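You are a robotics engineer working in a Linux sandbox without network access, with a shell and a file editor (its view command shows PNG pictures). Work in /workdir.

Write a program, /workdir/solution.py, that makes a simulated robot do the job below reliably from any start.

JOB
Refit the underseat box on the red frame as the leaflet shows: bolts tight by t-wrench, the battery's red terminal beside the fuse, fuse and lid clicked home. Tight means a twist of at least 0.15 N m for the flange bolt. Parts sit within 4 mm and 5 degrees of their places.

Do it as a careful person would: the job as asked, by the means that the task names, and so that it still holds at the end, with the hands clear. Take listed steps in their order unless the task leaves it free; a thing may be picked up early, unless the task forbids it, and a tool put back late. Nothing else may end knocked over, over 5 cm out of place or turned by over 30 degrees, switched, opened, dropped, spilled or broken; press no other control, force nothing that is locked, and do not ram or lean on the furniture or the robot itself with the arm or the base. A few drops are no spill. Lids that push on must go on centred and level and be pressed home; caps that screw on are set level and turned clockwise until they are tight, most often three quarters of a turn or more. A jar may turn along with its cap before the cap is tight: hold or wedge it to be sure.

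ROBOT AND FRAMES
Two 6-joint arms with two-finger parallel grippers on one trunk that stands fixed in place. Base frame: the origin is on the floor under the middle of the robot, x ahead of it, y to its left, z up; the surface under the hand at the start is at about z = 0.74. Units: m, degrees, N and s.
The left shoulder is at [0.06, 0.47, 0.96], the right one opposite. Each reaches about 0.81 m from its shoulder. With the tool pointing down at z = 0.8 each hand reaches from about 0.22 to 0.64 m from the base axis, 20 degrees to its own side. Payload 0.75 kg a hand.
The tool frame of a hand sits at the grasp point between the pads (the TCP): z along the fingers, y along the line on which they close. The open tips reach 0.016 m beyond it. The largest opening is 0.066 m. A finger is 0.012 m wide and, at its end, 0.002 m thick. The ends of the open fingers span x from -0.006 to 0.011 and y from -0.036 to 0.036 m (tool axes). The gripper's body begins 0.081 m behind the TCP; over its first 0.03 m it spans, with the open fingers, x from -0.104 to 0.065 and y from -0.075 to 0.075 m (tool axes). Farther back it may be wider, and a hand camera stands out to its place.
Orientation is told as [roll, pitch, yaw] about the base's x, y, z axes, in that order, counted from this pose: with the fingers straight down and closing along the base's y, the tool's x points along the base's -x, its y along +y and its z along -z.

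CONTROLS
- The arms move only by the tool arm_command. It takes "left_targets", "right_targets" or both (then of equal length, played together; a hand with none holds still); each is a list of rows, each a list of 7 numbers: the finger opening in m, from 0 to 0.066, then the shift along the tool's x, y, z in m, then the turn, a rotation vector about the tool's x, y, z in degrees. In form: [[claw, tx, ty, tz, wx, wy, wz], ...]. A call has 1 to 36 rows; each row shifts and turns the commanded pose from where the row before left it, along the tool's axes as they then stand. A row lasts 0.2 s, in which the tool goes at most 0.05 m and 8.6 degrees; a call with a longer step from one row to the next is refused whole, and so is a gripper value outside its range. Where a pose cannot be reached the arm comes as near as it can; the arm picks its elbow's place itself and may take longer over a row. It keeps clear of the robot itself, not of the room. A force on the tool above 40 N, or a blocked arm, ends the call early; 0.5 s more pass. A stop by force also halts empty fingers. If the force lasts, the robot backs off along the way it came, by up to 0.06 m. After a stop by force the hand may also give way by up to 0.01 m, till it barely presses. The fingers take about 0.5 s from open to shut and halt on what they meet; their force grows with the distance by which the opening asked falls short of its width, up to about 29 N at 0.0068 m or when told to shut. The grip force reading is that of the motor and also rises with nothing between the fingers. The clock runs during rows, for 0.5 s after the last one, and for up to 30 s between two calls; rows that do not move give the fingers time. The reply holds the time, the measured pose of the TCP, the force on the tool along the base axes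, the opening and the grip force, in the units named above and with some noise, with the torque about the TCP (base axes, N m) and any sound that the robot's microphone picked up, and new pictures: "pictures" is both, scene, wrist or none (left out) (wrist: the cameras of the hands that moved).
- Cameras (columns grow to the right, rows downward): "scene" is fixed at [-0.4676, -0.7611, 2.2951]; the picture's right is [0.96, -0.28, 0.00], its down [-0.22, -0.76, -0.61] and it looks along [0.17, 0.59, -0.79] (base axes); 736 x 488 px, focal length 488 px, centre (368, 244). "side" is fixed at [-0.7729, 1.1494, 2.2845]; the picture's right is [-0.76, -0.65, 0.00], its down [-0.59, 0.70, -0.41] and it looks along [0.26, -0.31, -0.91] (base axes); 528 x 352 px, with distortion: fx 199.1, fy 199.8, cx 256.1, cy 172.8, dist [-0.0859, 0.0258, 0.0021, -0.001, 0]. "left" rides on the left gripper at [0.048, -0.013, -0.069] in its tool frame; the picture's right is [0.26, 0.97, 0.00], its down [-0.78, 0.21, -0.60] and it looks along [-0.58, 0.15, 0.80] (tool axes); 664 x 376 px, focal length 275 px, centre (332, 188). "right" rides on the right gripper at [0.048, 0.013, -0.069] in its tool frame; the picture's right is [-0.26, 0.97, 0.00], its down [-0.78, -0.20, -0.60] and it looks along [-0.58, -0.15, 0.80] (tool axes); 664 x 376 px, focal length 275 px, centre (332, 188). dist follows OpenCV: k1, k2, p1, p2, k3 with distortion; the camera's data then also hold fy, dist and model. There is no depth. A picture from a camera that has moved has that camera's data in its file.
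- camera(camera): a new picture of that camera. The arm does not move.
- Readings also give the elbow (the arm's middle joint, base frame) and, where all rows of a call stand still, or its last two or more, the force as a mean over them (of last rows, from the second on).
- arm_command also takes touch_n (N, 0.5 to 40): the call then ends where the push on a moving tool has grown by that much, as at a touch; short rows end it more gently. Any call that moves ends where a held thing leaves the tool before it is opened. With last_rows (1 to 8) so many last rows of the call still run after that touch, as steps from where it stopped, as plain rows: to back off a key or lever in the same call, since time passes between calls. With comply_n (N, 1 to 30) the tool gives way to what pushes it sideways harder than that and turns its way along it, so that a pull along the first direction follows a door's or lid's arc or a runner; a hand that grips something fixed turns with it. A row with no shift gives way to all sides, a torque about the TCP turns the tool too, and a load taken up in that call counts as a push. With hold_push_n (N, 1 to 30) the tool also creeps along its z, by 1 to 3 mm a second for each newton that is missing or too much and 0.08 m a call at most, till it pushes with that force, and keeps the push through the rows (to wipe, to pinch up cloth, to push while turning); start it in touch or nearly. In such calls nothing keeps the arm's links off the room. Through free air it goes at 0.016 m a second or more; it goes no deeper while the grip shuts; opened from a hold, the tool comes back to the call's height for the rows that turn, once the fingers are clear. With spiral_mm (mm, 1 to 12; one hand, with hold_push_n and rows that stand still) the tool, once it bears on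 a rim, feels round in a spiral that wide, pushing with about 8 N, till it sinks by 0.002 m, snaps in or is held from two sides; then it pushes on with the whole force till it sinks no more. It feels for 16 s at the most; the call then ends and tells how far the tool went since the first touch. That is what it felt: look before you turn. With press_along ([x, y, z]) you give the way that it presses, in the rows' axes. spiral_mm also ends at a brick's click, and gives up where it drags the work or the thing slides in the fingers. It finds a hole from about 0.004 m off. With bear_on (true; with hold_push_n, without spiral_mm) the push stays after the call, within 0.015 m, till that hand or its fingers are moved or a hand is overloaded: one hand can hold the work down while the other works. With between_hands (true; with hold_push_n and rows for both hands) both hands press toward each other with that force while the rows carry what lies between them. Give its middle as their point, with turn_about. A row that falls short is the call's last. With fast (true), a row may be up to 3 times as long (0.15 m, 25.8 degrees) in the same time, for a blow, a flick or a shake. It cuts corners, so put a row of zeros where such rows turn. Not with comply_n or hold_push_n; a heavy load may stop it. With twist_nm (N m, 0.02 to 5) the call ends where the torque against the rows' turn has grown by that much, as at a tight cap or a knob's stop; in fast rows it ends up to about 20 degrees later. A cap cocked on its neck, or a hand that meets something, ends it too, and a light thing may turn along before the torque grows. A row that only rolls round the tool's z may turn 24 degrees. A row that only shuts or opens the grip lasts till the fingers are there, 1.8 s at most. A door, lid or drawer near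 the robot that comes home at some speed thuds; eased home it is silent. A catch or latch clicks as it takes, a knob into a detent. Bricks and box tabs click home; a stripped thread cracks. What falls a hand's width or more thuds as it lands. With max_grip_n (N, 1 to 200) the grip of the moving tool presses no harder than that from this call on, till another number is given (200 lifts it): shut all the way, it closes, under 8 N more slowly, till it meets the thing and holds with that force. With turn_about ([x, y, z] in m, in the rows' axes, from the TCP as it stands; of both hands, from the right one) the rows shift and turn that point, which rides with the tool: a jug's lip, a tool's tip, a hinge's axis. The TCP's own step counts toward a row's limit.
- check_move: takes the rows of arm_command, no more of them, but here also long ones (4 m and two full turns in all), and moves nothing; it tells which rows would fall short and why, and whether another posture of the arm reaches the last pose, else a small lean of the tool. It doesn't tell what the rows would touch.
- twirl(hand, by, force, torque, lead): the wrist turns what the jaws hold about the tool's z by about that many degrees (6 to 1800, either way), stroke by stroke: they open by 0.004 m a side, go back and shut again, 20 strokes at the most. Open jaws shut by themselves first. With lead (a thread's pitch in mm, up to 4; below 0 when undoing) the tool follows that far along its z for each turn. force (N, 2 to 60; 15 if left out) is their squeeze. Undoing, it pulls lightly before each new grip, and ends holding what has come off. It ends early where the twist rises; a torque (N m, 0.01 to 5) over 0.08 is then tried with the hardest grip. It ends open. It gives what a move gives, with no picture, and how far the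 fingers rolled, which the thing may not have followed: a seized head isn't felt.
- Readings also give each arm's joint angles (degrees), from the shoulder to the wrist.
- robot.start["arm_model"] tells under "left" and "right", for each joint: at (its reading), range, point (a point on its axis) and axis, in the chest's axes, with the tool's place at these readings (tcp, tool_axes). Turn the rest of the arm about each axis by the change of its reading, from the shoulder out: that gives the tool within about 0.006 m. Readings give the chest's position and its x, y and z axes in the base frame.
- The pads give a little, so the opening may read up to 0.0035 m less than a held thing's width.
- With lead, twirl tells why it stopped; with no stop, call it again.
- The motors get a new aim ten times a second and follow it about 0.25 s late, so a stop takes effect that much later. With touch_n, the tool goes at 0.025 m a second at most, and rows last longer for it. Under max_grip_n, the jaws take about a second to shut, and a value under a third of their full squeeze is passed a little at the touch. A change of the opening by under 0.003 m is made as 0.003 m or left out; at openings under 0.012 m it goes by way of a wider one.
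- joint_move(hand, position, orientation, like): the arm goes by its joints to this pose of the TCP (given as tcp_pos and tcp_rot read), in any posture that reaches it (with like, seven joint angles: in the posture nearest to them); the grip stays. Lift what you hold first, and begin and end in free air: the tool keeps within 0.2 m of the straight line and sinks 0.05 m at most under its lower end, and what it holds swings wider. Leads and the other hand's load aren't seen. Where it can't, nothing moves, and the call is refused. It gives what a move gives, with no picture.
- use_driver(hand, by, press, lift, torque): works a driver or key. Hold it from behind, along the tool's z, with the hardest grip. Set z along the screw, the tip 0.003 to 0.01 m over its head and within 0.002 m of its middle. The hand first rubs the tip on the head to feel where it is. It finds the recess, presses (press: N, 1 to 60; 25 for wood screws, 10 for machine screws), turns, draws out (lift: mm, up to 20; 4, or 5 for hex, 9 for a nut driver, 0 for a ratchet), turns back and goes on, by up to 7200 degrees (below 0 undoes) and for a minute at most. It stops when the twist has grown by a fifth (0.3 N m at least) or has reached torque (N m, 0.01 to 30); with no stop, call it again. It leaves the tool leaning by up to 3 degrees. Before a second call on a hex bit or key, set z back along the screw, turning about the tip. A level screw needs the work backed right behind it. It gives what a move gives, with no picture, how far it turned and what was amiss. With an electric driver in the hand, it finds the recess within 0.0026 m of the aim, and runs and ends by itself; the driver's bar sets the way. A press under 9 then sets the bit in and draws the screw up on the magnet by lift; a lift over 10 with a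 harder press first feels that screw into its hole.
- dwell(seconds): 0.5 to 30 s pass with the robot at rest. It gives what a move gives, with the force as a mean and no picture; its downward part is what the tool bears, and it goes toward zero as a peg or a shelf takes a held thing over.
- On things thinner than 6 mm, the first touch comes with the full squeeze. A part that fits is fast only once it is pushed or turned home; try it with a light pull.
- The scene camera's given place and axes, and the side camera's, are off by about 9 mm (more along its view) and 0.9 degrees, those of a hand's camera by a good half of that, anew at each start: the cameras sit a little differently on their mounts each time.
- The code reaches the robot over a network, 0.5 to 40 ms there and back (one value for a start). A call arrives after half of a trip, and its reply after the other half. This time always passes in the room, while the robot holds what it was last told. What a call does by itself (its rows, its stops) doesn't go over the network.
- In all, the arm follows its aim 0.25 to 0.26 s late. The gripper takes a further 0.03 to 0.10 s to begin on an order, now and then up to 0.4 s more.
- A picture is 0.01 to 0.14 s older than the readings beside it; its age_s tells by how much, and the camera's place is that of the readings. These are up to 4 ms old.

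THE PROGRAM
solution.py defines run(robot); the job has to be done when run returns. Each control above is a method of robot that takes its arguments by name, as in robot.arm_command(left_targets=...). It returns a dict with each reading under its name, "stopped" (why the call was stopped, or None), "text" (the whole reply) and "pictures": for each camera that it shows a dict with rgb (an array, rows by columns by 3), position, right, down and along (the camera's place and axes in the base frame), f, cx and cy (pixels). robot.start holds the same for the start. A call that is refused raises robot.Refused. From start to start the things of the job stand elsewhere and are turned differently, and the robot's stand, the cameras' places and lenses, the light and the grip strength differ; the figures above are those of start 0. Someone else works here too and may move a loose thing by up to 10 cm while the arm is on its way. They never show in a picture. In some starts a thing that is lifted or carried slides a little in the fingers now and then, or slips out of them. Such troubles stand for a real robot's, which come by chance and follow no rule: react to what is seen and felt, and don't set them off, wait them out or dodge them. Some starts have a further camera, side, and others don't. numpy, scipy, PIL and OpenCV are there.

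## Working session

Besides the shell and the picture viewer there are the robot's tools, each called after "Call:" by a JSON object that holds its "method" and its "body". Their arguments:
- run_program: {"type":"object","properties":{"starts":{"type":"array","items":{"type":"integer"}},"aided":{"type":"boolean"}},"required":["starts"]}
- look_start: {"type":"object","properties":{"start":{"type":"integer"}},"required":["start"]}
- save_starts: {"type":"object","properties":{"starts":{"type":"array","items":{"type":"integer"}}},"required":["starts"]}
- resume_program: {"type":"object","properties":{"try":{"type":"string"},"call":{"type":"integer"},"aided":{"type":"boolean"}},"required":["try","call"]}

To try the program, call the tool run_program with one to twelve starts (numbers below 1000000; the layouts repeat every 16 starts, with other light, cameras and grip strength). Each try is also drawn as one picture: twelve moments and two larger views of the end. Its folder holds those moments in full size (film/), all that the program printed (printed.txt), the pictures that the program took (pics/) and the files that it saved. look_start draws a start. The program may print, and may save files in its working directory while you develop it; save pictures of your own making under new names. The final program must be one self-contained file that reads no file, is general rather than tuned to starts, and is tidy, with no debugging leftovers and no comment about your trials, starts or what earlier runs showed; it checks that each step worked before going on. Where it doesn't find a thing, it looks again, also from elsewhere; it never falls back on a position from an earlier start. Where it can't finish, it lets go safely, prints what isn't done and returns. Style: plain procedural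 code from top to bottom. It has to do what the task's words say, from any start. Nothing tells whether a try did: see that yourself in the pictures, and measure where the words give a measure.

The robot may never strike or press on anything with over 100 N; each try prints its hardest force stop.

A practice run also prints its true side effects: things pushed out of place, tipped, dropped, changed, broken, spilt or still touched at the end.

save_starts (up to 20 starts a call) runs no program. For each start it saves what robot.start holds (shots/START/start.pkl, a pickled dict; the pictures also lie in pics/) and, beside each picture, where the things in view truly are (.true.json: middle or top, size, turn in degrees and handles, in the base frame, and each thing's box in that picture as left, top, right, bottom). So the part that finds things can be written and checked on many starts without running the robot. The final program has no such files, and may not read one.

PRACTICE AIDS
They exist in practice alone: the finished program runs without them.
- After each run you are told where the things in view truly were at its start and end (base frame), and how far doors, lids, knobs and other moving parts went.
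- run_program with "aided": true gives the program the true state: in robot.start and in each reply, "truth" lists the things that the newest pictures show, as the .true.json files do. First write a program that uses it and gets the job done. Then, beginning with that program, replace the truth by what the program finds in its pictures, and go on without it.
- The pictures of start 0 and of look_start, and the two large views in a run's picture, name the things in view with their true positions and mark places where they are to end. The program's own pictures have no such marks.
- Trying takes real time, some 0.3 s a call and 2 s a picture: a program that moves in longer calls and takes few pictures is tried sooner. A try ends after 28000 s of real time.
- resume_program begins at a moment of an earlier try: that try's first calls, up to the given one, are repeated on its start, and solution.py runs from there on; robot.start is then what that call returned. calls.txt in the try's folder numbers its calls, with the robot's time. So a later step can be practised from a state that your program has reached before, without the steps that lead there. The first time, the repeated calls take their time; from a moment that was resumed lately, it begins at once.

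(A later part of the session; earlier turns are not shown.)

```bash
cd /workdir && ls src dev && wc -l src/*.py && cat src/p1*.py src/p2*.py
```

```text
dev:
ba0.py
ba1.py
base0.py
bx.py
c0.py
c1.py
cal0.py
cv.py
dbg.py
e1.py
e10.py
e11.py
e12.py
e13.py
e14.py
e15.py
e16.py
e17.py
e18.py
e19.py
e2.py
e20.py
e21.py
e22.py
e23.py
e24.py
e25.py
e26.py
e3.py
e4.py
e5.py
e6.py
e7.py
e8.py
e9.py
edgefit.py
fit0.py
k2.py
k3.py
kba.py
kin.py
lay.py
ld.py
mk.sh
mont.py
mot0.py
mot1.py
off.py
old_p6.py
ortho.py
sh.py
stop.py
sub.py
sv.py
truth.py
w0.py
w1.py

src:
p1.py
p2.py
p3.py
p4.py
p5.py
p6.py
p7.py
p7a.py
p7b.py
p7c.py
p8.py
p9.py
p9a.py
p9b.py
  234 src/p1.py
  135 src/p2.py
  141 src/p3.py
  243 src/p4.py
  104 src/p5.py
  156 src/p6.py
   29 src/p7.py
   91 src/p7a.py
   69 src/p7b.py
  209 src/p7c.py
  136 src/p8.py
  168 src/p9.py
  253 src/p9a.py
   51 src/p9b.py
 2019 total
"""Refit the underseat box on the red frame: box, four bolts, battery, fuse, lid."""
from itertools import combinations, product

import cv2
import numpy as np
import scipy.sparse as sparse
from scipy.sparse.csgraph import connected_components, dijkstra
from scipy.spatial.distance import cdist
from scipy.spatial.transform import Rotation

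MM = 0.001
X, Y, Z = np.eye(3)
HANDS = ('left', 'right')
OTHER = {'left': 'right', 'right': 'left'}
SIDE = {'left': 1, 'right': -1}
RANDOM = np.random.default_rng(0)

NOW = {}      # the robot, its last readings and the height of the table
ARM = {}      # for each hand: its calibration, its last order and what it holds
PLACE = {}    # for each thing: its pose
WORLD = {}    # for each thing: the blocks that the arms have to keep clear of
THREADS = {}  # for two of the frame's holes: their place, and the views that showed them
FITTED = set()    # the things that are in their places


class Failed(Exception):
    """A step could not be done."""


# ---------------------------------------------------------------- geometry

def unit(v):
    return np.asarray(v, float) / np.linalg.norm(v, axis=-1, keepdims=True)


def rot(axis, degrees):
    return Rotation.from_rotvec(np.asarray(axis, float) * np.radians(degrees)).as_matrix()


def rz(degrees):
    c, s = np.cos(np.radians(degrees)), np.sin(np.radians(degrees))
    return np.array([[c, -s, 0], [s, c, 0], [0, 0, 1]])


def ry(degrees):
    c, s = np.cos(np.radians(degrees)), np.sin(np.radians(degrees))
    return np.array([[c, 0, s], [0, 1, 0], [-s, 0, c]])


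def rvec(R):
    return np.degrees(Rotation.from_matrix(R).as_rotvec())


def pose(R, p=(0, 0, 0)):
    T = np.eye(4)
    T[:3, :3], T[:3, 3] = R, p
    return T


def shift(p):
    return pose(np.eye(3), p)


def up(height):
    return shift(Z * height)


def about(point, R):
    return shift(point) @ pose(R) @ shift(-np.asarray(point))


def inv(T):
    return pose(T[:3, :3].T, -T[:3, :3].T @ T[:3, 3])


def at(T, points):
    return np.asarray(points, float) @ T[:3, :3].T + T[:3, 3]


def twist(v):
    """The pose for a shift in mm and a rotation vector in degrees."""
    return pose(rot(v[3:], 1), np.asarray(v[:3]) * MM)


def apart(A, B):
    return np.linalg.norm(A[:3, 3] - B[:3, 3])


def angle(A, B):
    cosine = (np.sum(A[:3, :3] * B[:3, :3]) - 1) / 2
    return np.degrees(np.arccos(np.clip(cosine, -1, 1)))


def between(A, B, t):
    R = rot(rvec(B[:3, :3] @ A[:3, :3].T), t) @ A[:3, :3]
    return pose(R, A[:3, 3] + t * (B - A)[:3, 3])


def bearing(v):
    return np.degrees(np.arctan2(v[1], v[0]))


def slant(v):
    """The angle between a direction and the vertical."""
    return np.degrees(np.arctan2(np.hypot(v[0], v[1]), v[2]))


def wrap(degrees, period=360):
    return (np.asarray(degrees) + period / 2) % period - period / 2


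def level(T):
    return pose(rz(bearing(T[:3, 0])), T[:3, 3])


# -------------------------------------------------------------- kinematics

DOWN = np.diag([-1.0, 1, -1])
SHOULDER = {h: np.array([0.06, 0.47 * SIDE[h], 0.96]) for h in HANDS}
JOINT_SIGN = {'left': np.array([-1.0, 1, 1, -1, 1, -1]), 'right': np.ones(6)}
UPPER_ARM, FOREARM, HAND = np.array([0.0595, 0, 0.3]), 0.3, 0.1998
LOWEST = np.array([-175, -104, 2, -175, -105, -175])
HIGHEST = np.array([175, 70, 178, 175, 126, 175])
AHEAD = np.array([0, 9, 130, 0, 41, 0])    # in this posture the fingertips are about where they are read
STIFFNESS = np.array([300, 250, 250, 65, 110, 10])
PAD = np.array([2.7, 0, 12]) * MM    # middle of the fingertips' pads in the tool frame
MOUNT = {h: pose(Rotation.from_matrix([[0.2565 * s, -0.7752, -0.5772], [0.9666, 0.2057 * s, 0.1532 * s],
                                       [0, -0.5972, 0.8021]]).as_matrix(), [0.0477, -0.0127 * s, -0.0697])
         for h, s in SIDE.items()}    # each hand's camera in its tool frame, by design


def pointing(azimuth, tilt, roll=0):
    """The tool leaning from straight down toward an azimuth; with no roll its camera is low."""
    return rz(azimuth) @ ry(-tilt) @ DOWN @ rz(roll)


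def chain(h, q):
    """The joints' axes, a point on each of them, and the pose of the tool."""
    R1 = rz(q[0])
    R2 = R1 @ ry(q[1])
    R3 = R2 @ ry(q[2])
    R4 = R3 @ rz(q[3])
    R5 = R4 @ ry(q[4])
    elbow = SHOULDER[h] + R2 @ UPPER_ARM
    wrist = elbow + R3[:, 2] * FOREARM
    axes = np.array([Z, R1[:, 1], R2[:, 1], R3[:, 2], R4[:, 1], R5[:, 2]])
    points = np.array([SHOULDER[h], SHOULDER[h], elbow, wrist, wrist, wrist])
    return axes, points, pose(R5 @ rz(q[5]), wrist + R5[:, 2] * HAND)


def fk(h, q):
    return chain(h, q)[2]


def ik(h, T, near, margin):
    """The joint angles nearest to `near` that reach T, or None."""
    w = T[:3, 3] - T[:3, 2] * HAND - SHOULDER[h]
    upper, crank = np.linalg.norm(UPPER_ARM), slant(UPPER_ARM)
    cosine = (w @ w - upper ** 2 - FOREARM ** 2) / (2 * upper * FOREARM)
    if abs(cosine) > 1 - margin * 0.006:
        return None
    bend = np.arccos(min(cosine, 1))
    lead = np.degrees(np.arctan2(FOREARM * np.sin(bend), upper + FOREARM * cosine))
    arm = [bearing(w), slant(w) - lead - crank, np.degrees(bend) + crank]
    M = (rz(arm[0]) @ ry(arm[1] + arm[2])).T @ T[:3, :3]
    a, b, c = bearing(M[:, 2]), slant(M[:, 2]), bearing([-M[2, 0], M[2, 1]])
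    both = [np.array(arm + [a, b, c]), np.array(arm + [wrap(a + 180), -b, wrap(c + 180)])]
    fit = [q for q in both if np.all(q > LOWEST + margin) and np.all(q < HIGHEST - margin)]
    return min(fit, key=lambda q: np.abs(q - near).sum(), default=None)


def read_pose(h):
    R = Rotation.from_euler('xyz', NOW['read'][h + '_tcp_rot'], degrees=True).as_matrix()
    return pose(R @ DOWN, NOW['read'][h + '_tcp_pos'])


def joints(h):
    """The joint angles as read, made finer by the reading of the tool's pose."""
    q = np.delete(NOW['read'][h + '_joint angles'], 2) * JOINT_SIGN[h]
    fine = ik(h, read_pose(h), q, -10)
    return fine if fine is not None and np.abs(fine - q).max() < 0.15 else q


def opening(h):
    return NOW['read'][h + '_finger_gap']


def actual(h, q):
    """The true joint angles at these readings: the pose that is read is shifted, and the joints' zeros are off."""
    return ik(h, shift(ARM[h]['bias']) @ fk(h, q), q, -90) + ARM[h]['offsets']


def tool_at(h, q):
    """Where the tool truly is at these joint readings."""
    return ARM[h]['base'] @ fk(h, actual(h, q))


def here(h):
    return tool_at(h, joints(h))


def goal(h):
    return tool_at(h, ARM[h]['q'])


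def solve(h, T, near=None, margin=3):
    """The joint readings at which the tool truly is at T, or None."""
    arm = ARM[h]
    q = ik(h, inv(arm['base']) @ T, arm['q'] if near is None else near, margin)
    return None if q is None else ik(h, shift(-arm['bias']) @ fk(h, q - arm['offsets']), q, 0.5)


def arc(h, q0, q1, step=0.035, turn=7):
    """Even steps of the joints from q0 to q1."""
    Ts = [fk(h, q) for q in np.linspace(q0, q1, 7)]
    longest = max(max(apart(A, B) / step, angle(A, B) / turn) for A, B in zip(Ts, Ts[1:]))
    return list(np.linspace(q0, q1, int(6 * longest) + 2)[1:])


def trace(h, q0, poses):
    """The joint angles along some poses of the tool, or None if one can't be reached."""
    qs = [q0]
    for T in poses:
        q = solve(h, T, qs[-1], 1.5)
        if q is None or np.abs(q - qs[-1]).max() > 35:
            return None
        qs.append(q)
    return qs[1:]


def straight(h, q0, B, step=0.02, turn=6):
    A = tool_at(h, q0)
    n = int(max(apart(A, B) / step, angle(A, B) / turn)) + 1
    return trace(h, q0, [between(A, B, (i + 1) / n) for i in range(n)])


# ------------------------------------------------- driving the soft joints

def call(control, **arguments):
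    reply = getattr(NOW['robot'], control)(**arguments)
    if 'left_tcp_pos' in reply:
        NOW['read'] = reply
    NOW['clicks'] += any(word in str(reply.get('heard')) for word in ('snap', 'click'))
    return reply


def torques(h, q, force, point):
    """The joint torques from a force on a point that is given in the tool frame."""
    axes, points, T = chain(h, q)
    return np.cross(axes, at(T, point) - points) @ force


def aim(h, q, way=0):
    """The aim that holds the joints at q against gravity, and against friction on their way."""
    axes, points, T = chain(h, q)
    shoulder, elbow, wrist = points[1:4]
    links = ((0.8, 0.3 * shoulder + 0.7 * elbow, 2), (0.35, 0.65 * elbow + 0.35 * wrist, 3),
             (0.45, 0.15 * elbow + 0.85 * wrist, 4), (0.85, wrist + 0.07 * T[:3, 2], 6))
    own = np.zeros(6)
    for mass, centre, n in links:
        own[:n] -= 9.81 * mass * np.cross(axes[:n], centre - points[:n])[:, 2]
    load = torques(h, q, -9.81 * ARM[h]['mass'] * Z, ARM[h]['centre'])
    sag = own * [0, 0.125, 0.15, 0.5, 0.3, 0] + np.degrees(load / STIFFNESS)
    friction = [0.13, 0.19, 0.12, 0.22, 0.25, 0.11] + np.abs(own + load) * [0, 0.08, 0.083, 0.12, 0, 0]
    return q - sag + friction * way


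def send(h, aims, gap=None, **options):
    """Play a list of joint aims as rows, and tell if they ran to their end."""
    arm, rows = ARM[h], []
    arm['gap'] = arm['gap'] if gap is None else gap
    for q in aims:
        A, B = fk(h, arm['aim']), fk(h, q)
        n = int(max(apart(A, B) / 0.04, angle(A, B) / 7.5)) + 1
        for step in np.linspace(arm['aim'], q, n + 1)[1:]:
            B = fk(h, step)
            D, A = inv(A) @ B, B
            rows.append([float(x) for x in (arm['gap'], *D[:3, 3], *rvec(D[:3, :3]))])
        arm['aim'] = q
    for i in range(0, len(rows), 36):
        reply = call('arm_command', **{h + '_targets': rows[i:i + 36]}, **options)
        if reply['stopped'] or 'out of reach' in reply['text']:
            resync(h)
            if reply['stopped'] and not options:
                raise Failed('the %s arm was %s' % (h, reply['stopped']))
            return False
    return True


def resync(h):
    """Order the pose in which the arm is, so that the running sum of the rows is known again."""
    arm = ARM[h]
    arm['q'] = joints(h)
    arm['aim'] = aim(h, arm['q'])
    T = fk(h, arm['aim'])
    turn = Rotation.from_matrix(T[:3, :3] @ DOWN).as_euler('xyz', degrees=True)
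    like = np.insert(arm['q'] * JOINT_SIGN[h], 2, 0)
    try:
        call('joint_move', hand=h, position=T[:3, 3].tolist(), orientation=turn.tolist(), like=like.tolist())
    except NOW['robot'].Refused:
        arm['aim'] = arm['q']


def follow(h, qs, gap=None, **options):
    """Lead the joints through qs, taking up their friction on the way and easing off at the end."""
    last, way, aims = joints(h), np.zeros(6), []
    for q in qs:
        moves = np.abs(q - last) > 0.03
        way, last = np.where(moves, np.sign(q - last), way), np.where(moves, q, last)
        aims.append(aim(h, q, 0.85 * way))
    ARM[h]['q'] = qs[-1]
    return send(h, aims + [aims[-1], aim(h, qs[-1])], gap, **options)


def learn(h, gain=0.2):
    """The sum of the rows drifts: after a move in free air, correct it by where the arm came to rest."""
    ARM[h]['aim'] = ARM[h]['aim'] + gain * np.clip(joints(h) - ARM[h]['q'], -2, 2)


def line(h, T, gap=None, step=0.02):
    qs = straight(h, ARM[h]['q'], T, step)
    if qs is None or not follow(h, qs, gap):
        raise Failed('a straight move is out of reach of the %s arm' % h)


def grip(h, gap):
    send(h, [ARM[h]['aim']] * 2, gap)
    return opening(h)


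def settle(h, T, point=PAD, tolerance=0.0005, lever=0.012, tries=8):
    """Bring the tool to T by small pushes on a few joints at a time. What counts is the place of
    `point`, its height less than the rest, and the turn as it shows on an arm of length `lever`."""
    weight, boost = np.array([1, 1, 0.5]), np.full(6, 0.7)
    scatter = np.array([0.2, 0.35, 0.3, 0.2, 0.2, 0.1]) * MM
    for attempt in range(tries + 1):
        q = joints(h)
        now = tool_at(h, q)
        error = np.r_[(at(T, point) - at(now, point)) * weight, lever * np.radians(rvec((T @ inv(now))[:3, :3]))]
        if np.linalg.norm(error) < tolerance or attempt == tries:
            break
        J = np.radians(np.r_[[torques(h, q, row, point) for row in np.diag(weight)], lever * chain(h, q)[0].T])
        plans = []
        for some in (list(c) for n in range(1, 6) for c in combinations(range(6), n)):
            dq = np.zeros(6)
            dq[some] = np.linalg.solve(J[:, some].T @ J[:, some] + 1e-7 * np.eye(len(some)), J[:, some].T @ error)
            plans.append((np.sum((error - J @ dq) ** 2) + 1e-7 * dq @ dq + np.sum(scatter[some] ** 2), dq))
        dq = min(plans, key=lambda plan: plan[0])[1]
        ARM[h]['q'] = q + dq
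        send(h, [aim(h, q + dq, np.sign(dq) * boost)] * 2 + [aim(h, q + dq)])
        done = np.divide(joints(h) - q, dq, out=np.ones(6), where=dq != 0)
        boost += 0.12 * (done < 0.5) - 0.1 * (done > 1.5)
        learn(h, 0.3)
    ARM[h]['q'] = q
    return np.linalg.norm(error) < tolerance


def hold(h, name=None, points=(), mass=0, centre=PAD):
    """Note what a hand holds: its outline, mass and centre, in the tool frame."""
    ARM[h].update(thing=name, held=np.reshape(points, (-1, 3)), mass=mass, centre=centre)


def begin(robot):
    NOW.update(robot=robot, read=robot.start, table=0.74, pictures=0, clicks=0, missed=[])
    cv2.setNumThreads(1)
    for h in HANDS:
        ARM[h] = dict(gap=0.066, base=np.eye(4), bias=np.zeros(3), offsets=np.zeros(6), mount=MOUNT[h])
        hold(h)
        resync(h)
```

```bash
cd /workdir && cat src/p3*.py src/p4*.py
```

```text
# ------------------------------------------------------------ keeping clear

def block(T, xs, ys, zs):
    """The six faces of a block that spans these ranges (mm) in the frame T."""
    normals = np.r_[T[:3, :3].T, -T[:3, :3].T]
    reach = np.array([xs[1], ys[1], zs[1], -xs[0], -ys[0], -zs[0]]) * MM
    return np.c_[normals, reach + normals @ T[:3, 3]]


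def lattice(xs, ys, zs, spacing=20):
    """Points that fill a block with these ranges (mm)."""
    rows = [np.linspace(a, b, int(np.ceil((b - a) / spacing)) + 1) for a, b in (xs, ys, zs)]
    return np.array(list(product(*rows))) * MM


def finger_outline(depths):
    """Points round one finger at these depths behind its tip (mm); y counts from its pad."""
    points = []
    for d in depths:
        back = np.interp(d, [0, 16, 66, 76, 97], [-2, -7, -29, -29, -22])
        front = np.interp(d, [0, 16, 46, 64, 97], [7.5, 11, 18, 28, 22])
        thick = np.interp(d, [0, 16, 56, 97], [2, 8.5, 25, 26])
        points += product((back, (back + front) / 2, front), (0, thick), [16 - d])
    return np.array(points) * MM


FINGER = finger_outline([0, 4, 8, 13, 19, 26, 35, 45, 56, 66, 80, 95])
GRIPPER = np.r_[lattice((-32, 25), (-75, 75), (-100, -81)), lattice((-104, -80), (-25, 25), (-130, -98)),
                lattice((-70, -50), (-25, 25), (-135, -108)), lattice((43, 65), (-25, 25), (-88, -68))]


def links(h, q):
    """Balls that cover the arm from the shoulder to the back of the gripper."""
    _, points, T = chain(h, actual(h, q))
    stations = points[1], points[2], points[3], at(T, -0.115 * Z)
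    return at(ARM[h]['base'], np.concatenate([np.linspace(a, b, n + 1)[1:]
                                              for a, b, n in zip(stations, stations[1:], (6, 10, 3))]))


def hand_points(gap):
    finger = FINGER + Y * gap / 2
    return np.r_[finger, finger * [1, -1, 1], GRIPPER]


def distances(points, skip=()):
    """How far each point is from the nearest thing."""
    result = np.full(len(points), 1.0) if 'table' in skip else points[:, 2] - NOW['table']
    faces = [b for name, blocks in WORLD.items() if name not in skip for b in blocks]
    if faces:
        faces = np.transpose(faces, (1, 0, 2))
        heights = faces[..., :3] @ points.T - faces[..., 3:]
        result = np.minimum(result, heights.max(0).min(0))
    return result


def clearance(h, q, gap=None, skip=(), tips=0.0):
    """The room that arm, hand and load have at q; the fingertips may come closer by `tips`."""
    T, balls = tool_at(h, q), links(h, q)
    local = np.r_[hand_points(ARM[h]['gap'] if gap is None else gap),
                  ARM[h]['held'][:0 if 'load' in skip else None]]
    points = np.r_[at(T, local), balls]
    allowance = np.r_[tips * np.clip((local[:, 2] + 0.05) / 0.04, 0, 1), np.full(len(balls), -0.037)]
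    own = np.r_[points[:len(local)], balls[15:16] * [1, 1, 0]] - SHOULDER[h]
    own[:, 2] = np.maximum(own[:, 2], 0)
    room = min(np.min(distances(points, skip) + allowance), np.linalg.norm(own, axis=1).min() - 0.11)
    if 'other arm' not in skip:
        g = OTHER[h]
        others = np.r_[links(g, ARM[g]['q'])[6:], at(goal(g), hand_points(ARM[g]['gap'])[::5])]
        if np.linalg.norm(others - T[:3, 3], axis=1).min() < 0.4:
            gaps = np.linalg.norm(points[::3, None] - others, axis=2) + np.minimum(allowance[::3, None], 0)
            room = min(room, gaps[:, :13].min() - 0.045, gaps[:, 13:].min() - 0.02)
    return room


def least_room(h, qs, gap=None, skip=(), tips=0.0):
    return -1 if qs is None else min(clearance(h, q, gap, skip, tips) for q in qs)


def parked(h):
    return np.array([-5 * SIDE[h], -35, 115, 0, 85, 0.0])


def route(h, q1, gap=None, margin=0.015):
    """A way for the joints to q1 that keeps clear of everything, or None."""
    q0 = ARM[h]['q']
    gap = max(ARM[h]['gap'], gap or 0)
    nodes = [q0, q1, parked(h)]
    for q in (q0, q1):
        T = tool_at(h, q)
        for rise, back in product((0, 0.04, 0.1, 0.18), (0, 0.05, 0.12)):
            nodes.append(solve(h, up(rise) @ T @ up(-back), q) if rise or back else None)
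        nodes += [np.r_[q[0], parked(h)[1:3], q[3:]], np.r_[q[0], parked(h)[1:5], q[5]]]
    nodes += list((q0 + q1) / 2 + RANDOM.normal(0, 1, (30, 6)) * [15, 15, 15, 25, 25, 25] - [0, 15, 0, 0, 0, 0])
    nodes = np.array([q for q in nodes if q is not None and np.all((q > LOWEST) & (q < HIGHEST))])
    cost = np.linalg.norm((nodes[:, None] - nodes) * [1, 1, 1, 0.4, 0.4, 0.2], axis=2) + 10
    rooms, checked = {}, {}

    def room(q):
        tipped = ARM[h]['mass'] > 0.1 and slant((tool_at(h, q) @ ARM[h]['inside'])[:3, 2]) > lean
        return -1 if tipped else clearance(h, q, gap)

    lean = 25 + (slant((goal(h) @ ARM[h]['inside'])[:3, 2]) if ARM[h]['thing'] else 0)
    while True:
        length, before = dijkstra(sparse.csr_matrix(cost), indices=1, return_predecessors=True)
        if np.isinf(length[0]):
            return None
        i, way = 0, []
        while i != 1:
            j = before[i]
            for k in {i, j} - set(rooms):
                rooms[k] = room(nodes[k])
            if j > 1 and rooms[j] < margin:
                cost[j], cost[:, j] = 0, 0
                break
            if (i, j) not in checked:
                need = min(margin, rooms[i] - MM, rooms[j] - MM)
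                checked[i, j] = all(room(q) > need for q in arc(h, nodes[i], nodes[j], 0.02, 7))
            if not checked[i, j]:
                cost[i, j] = cost[j, i] = 0
                break
            way += arc(h, nodes[i], nodes[j]) + [nodes[j]] * int(j != 1)
            i = j
        else:
            return way


def travel(h, q, gap=None):
    if q is None:
        raise Failed('a place is out of reach of the %s arm' % h)
    for margin in (0.015, 0.015, 0.01, 0.006):
        way = route(h, q, gap, margin)
        if way is not None and follow(h, way, gap):
            return learn(h)
    raise Failed('there is no free way for the %s arm' % h)


def park(h):
    if np.abs(ARM[h]['q'] - parked(h)).max() > 2:
        travel(h, parked(h))


# ------------------------------------------------------------------ seeing

FOCAL, WIDTH, HEIGHT = 275.4, 664, 376
LENS = np.array([[FOCAL, 0, 331.5], [0, FOCAL, 187.5], [0, 0, 1]])
TENSORS = {}    # the edge images that were last used


def project(camera, points):
    p = (np.asarray(points) - camera[:3, 3]) @ camera[:3, :3] @ LENS.T
    return p[..., :2] / np.maximum(p[..., 2:], 0.005)


def rays(camera, pixels):
    return unit(np.c_[pixels, np.ones(len(pixels))] @ np.linalg.inv(LENS).T @ camera[:3, :3].T)


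def on_plane(camera, pixels, z):
    d = rays(camera, pixels)
    return camera[:3, 3] + d * ((z - camera[2, 3]) / np.minimum(d[:, 2:], -0.05))


def free_pixels(h, gap, grow=1.5):
    """The part of a hand's picture that its own fingers leave free."""
    mask = np.ones((HEIGHT, WIDTH), np.uint8)
    for side, depths in product((1, -1), ([0, 16, 46], [46, 56, 66, 75])):
        finger = (finger_outline(depths) + Y * gap / 2) * [1, side, 1]
        grown = (finger[:, None] + lattice(*[(-grow, grow)] * 3)).reshape(-1, 3)
        pixels = np.clip(project(ARM[h]['mount'], grown), -3000, 3000).astype(np.int32)
        cv2.fillConvexPoly(mask, cv2.convexHull(pixels), 0)
    mask[:3] = mask[-3:] = mask[:, :3] = mask[:, -3:] = 0
    return mask


def place_view(view):
    h = view['hand']
    view['tool'] = tool_at(h, view['q'])
    view['camera'] = view['tool'] @ ARM[h]['mount']
    view['free'] = free_pixels(h, view['gap'])
    return view


def snap(h):
    picture = call('camera', camera=h)['pictures'][h]
    NOW['pictures'] += 1
    return place_view(dict(number=NOW['pictures'], hand=h, rgb=picture['rgb'], q=joints(h), gap=opening(h)))


def hidden(eye, points, solids):
    """Which points lie behind one of these convex solids."""
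    result = np.zeros(len(points), bool)
    way = unit(eye - points)
    far = np.linalg.norm(eye - points, axis=1)
    for faces in solids:
        rate = way @ faces[:, :3].T
        depth = faces[:, 3] - 0.15 * MM - points @ faces[:, :3].T
        t = depth / np.where(np.abs(rate) < 1e-9, 1e-9, rate)
        enter = np.where(rate < 0, t, 0).max(1)
        leave = np.minimum(np.where(rate >= 0, t, 9).min(1), far)
        result |= np.maximum(enter, 0) < leave
    return result


def look_pose(h, target, distance, tilt, azimuth, spin=0, row=130):
    """The tool's pose that shows a target between the open fingers, the camera leaning by `tilt`."""
    mount = ARM[h]['mount']
    sight = rays(mount, [[332 + 8 * SIDE[h], row]])[0]
    R = pointing(azimuth, tilt, spin) @ rot(unit(np.cross(sight, Z)), slant(sight))
    return pose(R, target - R @ (mount[:3, 3] + sight * distance))


def look(target, distance, count=1, skip=(), tilts=(0, 45), h=None):
    """Pictures of a place from different sides, taken by the nearer hand unless one is named."""
    if h is None:
        h = 'left' if target[1] > 0 else 'right'
        park(OTHER[h])
    solids = [b for name, blocks in WORLD.items() if name not in skip for b in blocks]
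    options = []
    for far, *how in RANDOM.uniform((0, tilts[0], -180, -180), (1, tilts[1], 180, 180), (600, 4)):
        T = look_pose(h, target, distance + 0.2 * far ** 3, *how)
        q = solve(h, T, parked(h), 8)
        if q is not None and abs(q[3]) < 110 and abs(q[5]) < 140:
            options.append((q, at(T, ARM[h]['mount'][:3, 3]) - target))
    views = []

    def cost(option):
        q, eye = option
        alike = sum(max(0, 0.55 - np.linalg.norm(unit(eye) - unit(v['camera'][:3, 3] - target))) for v in views)
        return np.linalg.norm(eye) / distance + 4 * alike + 0.001 * np.abs(q - ARM[h]['q']).sum() + 0.003 * slant(eye)

    while len(views) < count and options:
        options.sort(key=cost)
        while options:
            q, eye = options.pop(0)
            if clearance(h, q, 0.066) > 0.015 and not hidden(target + eye, target[None], solids)[0]:
                way = route(h, q, 0.066)
                if way is not None and follow(h, way, 0.066):
                    learn(h)
                    views.append(snap(h))
                    break
    return views


def look_again(view):
    travel(view['hand'], view['q'], 0.066)
    return snap(view['hand'])


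def showing(views, point, within=0.6):
    """The views that show a point from no farther than `within`, the nearest first."""
    def distance(view):
        u, v = project(view['camera'], point)
        inside = 25 < u < WIDTH - 25 and 20 < v < HEIGHT - 20 and view['free'][int(v), int(u)]
        return np.linalg.norm(view['camera'][:3, 3] - point) if inside else np.inf
    return [view for view in sorted(views, key=distance) if distance(view) < within]


# Things are known by their edges. A shape is made of prisms and of flat markings, all in mm.

def ring(radius, corners=20, x=0, y=0):
    a = np.arange(corners) * 2 * np.pi / corners
    return np.c_[x + radius * np.cos(a), y + radius * np.sin(a)]


def rectangle(xs, ys):
    return np.array([(xs[0], ys[0]), (xs[1], ys[0]), (xs[1], ys[1]), (xs[0], ys[1])], float)


def prism(outline, z0, z1, smooth=False):
    """The edges and faces of an upright prism whose outline runs anticlockwise."""
    a = np.c_[outline, np.zeros(len(outline))]
    b = np.roll(a, -1, 0)
    normals = unit(np.cross(b - a, Z))
    edges = []
    for i, n in enumerate(normals):
        edges += [(a[i] + Z * z1, b[i] + Z * z1, n, Z, True), (a[i] + Z * z0, b[i] + Z * z0, n, -Z, True),
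                  (a[i] + Z * z0, a[i] + Z * z1, n, normals[i - 1], not smooth)]
    faces = np.r_[np.c_[normals, np.sum(normals * a, 1) * MM], [[0, 0, 1, z1 * MM], [0, 0, -1, -z0 * MM]]]
    return edges, [faces]


def rod(a, b, radius):
    """A round bar from a to b."""
    way = np.subtract(b, a)
    R = rz(bearing(way)) @ ry(slant(way))
    edges, (faces,) = prism(ring(radius, 24), 0, np.linalg.norm(way), True)
    normals = faces[:, :3] @ R.T
    return ([(R @ p + a, R @ q + a, R @ n1, R @ n2, crease) for p, q, n1, n2, crease in edges],
            [np.c_[normals, faces[:, 3] + normals @ a * MM]])


def marking(outline, z, closed=True):
    a = np.c_[outline, np.full(len(outline), z)]
    return [(p, q, Z, Z, True) for p, q in zip(a, np.roll(a, -1, 0) if closed else a[1:])], []


def shape(spacing, *parts):
    """Sample the edges of some parts about every `spacing` mm."""
    rows = []
    for a, b, n1, n2, crease in (edge for edges, _ in parts for edge in edges):
        length = np.linalg.norm(b - a)
        n = max(1, round(length / spacing))
        rows += [((a + (b - a) * (i + 0.5) / n) * MM, unit(b - a), n1, n2, crease, length / n) for i in range(n)]
    names = 'points', 'along', 'face1', 'face2', 'crease', 'length'
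    return dict(zip(names, map(np.array, zip(*rows))), solids=[s for _, solids in parts for s in solids])


def log_image(view):
    return cv2.GaussianBlur(np.log(view['rgb'].astype(np.float32) + 25), (0, 0), 0.6)


def products(image):
    """The products of an image's slopes along its columns and rows, as a mean over the colours."""
    gx, gy = (cv2.Scharr(image, -1, *order, scale=1 / 32) for order in ((1, 0), (0, 1)))
    return [cv2.transform(p, np.full((1, 3), 1 / 3)) for p in (gx * gx, gx * gy, gy * gy)]


def gradients(view, blur):
    """The structure tensor of a picture, spread over `blur` pixels."""
    key = view['number'], blur
    if key in TENSORS:
        J = TENSORS.pop(key)
    elif blur:
        J = gradients(view, 0)
        J = cv2.GaussianBlur(J * (0.05 / (np.sqrt(J[..., :1] + J[..., 2:]) + 0.02)) ** 1.5, (0, 0), blur)
    else:
        J = np.dstack(products(log_image(view)))
    TENSORS[key] = J
    if len(TENSORS) > 20:
        del TENSORS[next(iter(TENSORS))]
    return J


def seen_edges(view, model, T, solids=()):
    """The edge samples that a view shows of a shape at T: points, normals in the picture, weights."""
    camera = view['camera']
    eye = at(inv(T), camera[:3, 3])
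    front1, front2 = (np.sum((eye - model['points']) * model[f], 1) > 0 for f in ('face1', 'face2'))
    k = np.flatnonzero(np.where(model['crease'], front1 | front2, front1 ^ front2))
    k = k[~hidden(eye, model['points'][k], model['solids'])]
    points = at(T, model['points'][k])
    pixels = project(camera, points)
    along = project(camera, points + model['along'][k] @ T[:3, :3].T * 0.1 * MM) - pixels + 1e-9
    u, v = np.clip(pixels, 0, [WIDTH - 1, HEIGHT - 1]).astype(int).T
    shown = (view['free'][v, u] > 0) & ~hidden(camera[:3, 3], points, solids)
    weight = model['length'][k] * np.minimum(np.linalg.norm(along, axis=1) * 10, 2.5)
    return points[shown], unit(along[shown] @ [[0, 1], [-1, 0]]), weight[shown]


def edge_scores(views, model, T, changes, blur=0, solids=(), pivot=None):
    """How well the pictures' edges bear out a shape at T after each of some changes (mm, degrees)."""
    pivot = T[:3, 3] if pivot is None else pivot
    turns = Rotation.from_rotvec(np.radians(changes[:, 3:])).as_matrix()
    total, weights = np.zeros(len(changes)), 1e-9
    for view in views:
        points, n, weight = seen_edges(view, model, T, solids)
        if len(points):
            moved = (points - pivot) @ turns.transpose(0, 2, 1) + pivot + changes[:, None, :3] * MM
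            pixels = project(view['camera'], moved).astype(np.float32)
            J = cv2.remap(gradients(view, blur), pixels, None, cv2.INTER_LINEAR)
            across = J[..., 0] * n[:, 0] ** 2 + 2 * J[..., 1] * n[:, 0] * n[:, 1] + J[..., 2] * n[:, 1] ** 2
            a, b = (np.sqrt(np.maximum(x, 0)) for x in (across, J[..., 0] + J[..., 2] - across))
            total += (a / (a + 0.05) - b / (b + 0.05)) @ weight
            weights += weight.sum()
    return total / weights, weights


def refine(views, model, T, spread, blurs=(2, 2, 1, 1, 0, 0, 0, 0), solids=(), pull=0.002, pivot=None):
    """The pose near T that fits the pictures best, and its score; `spread` is its doubt (mm, degrees)."""
    spread = np.array(spread, float)
    root, moved = np.diag(spread), np.zeros(6)
    for blur in blurs:
        changes = RANDOM.normal(0, 1, (300, 6)) @ root
        changes[0] = 0
        scores = edge_scores(views, model, T, changes, blur, solids, pivot)[0]
        scores -= pull * np.sum(((moved + changes) / np.maximum(spread, 1e-9)) ** 2, 1)
        best = changes[np.argsort(-scores)[:20]]
        step = best[:10].mean(0)
        moved += step
        T = shift(step[:3] * MM) @ about(T[:3, 3] if pivot is None else pivot, rot(step[3:], 1)) @ T
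        root = np.linalg.qr(np.r_[(best - step) / np.sqrt(14), 0.3 * root], mode='r')
    return T, edge_scores(views, model, T, np.zeros((1, 6)), 0, solids)[0][0]
```

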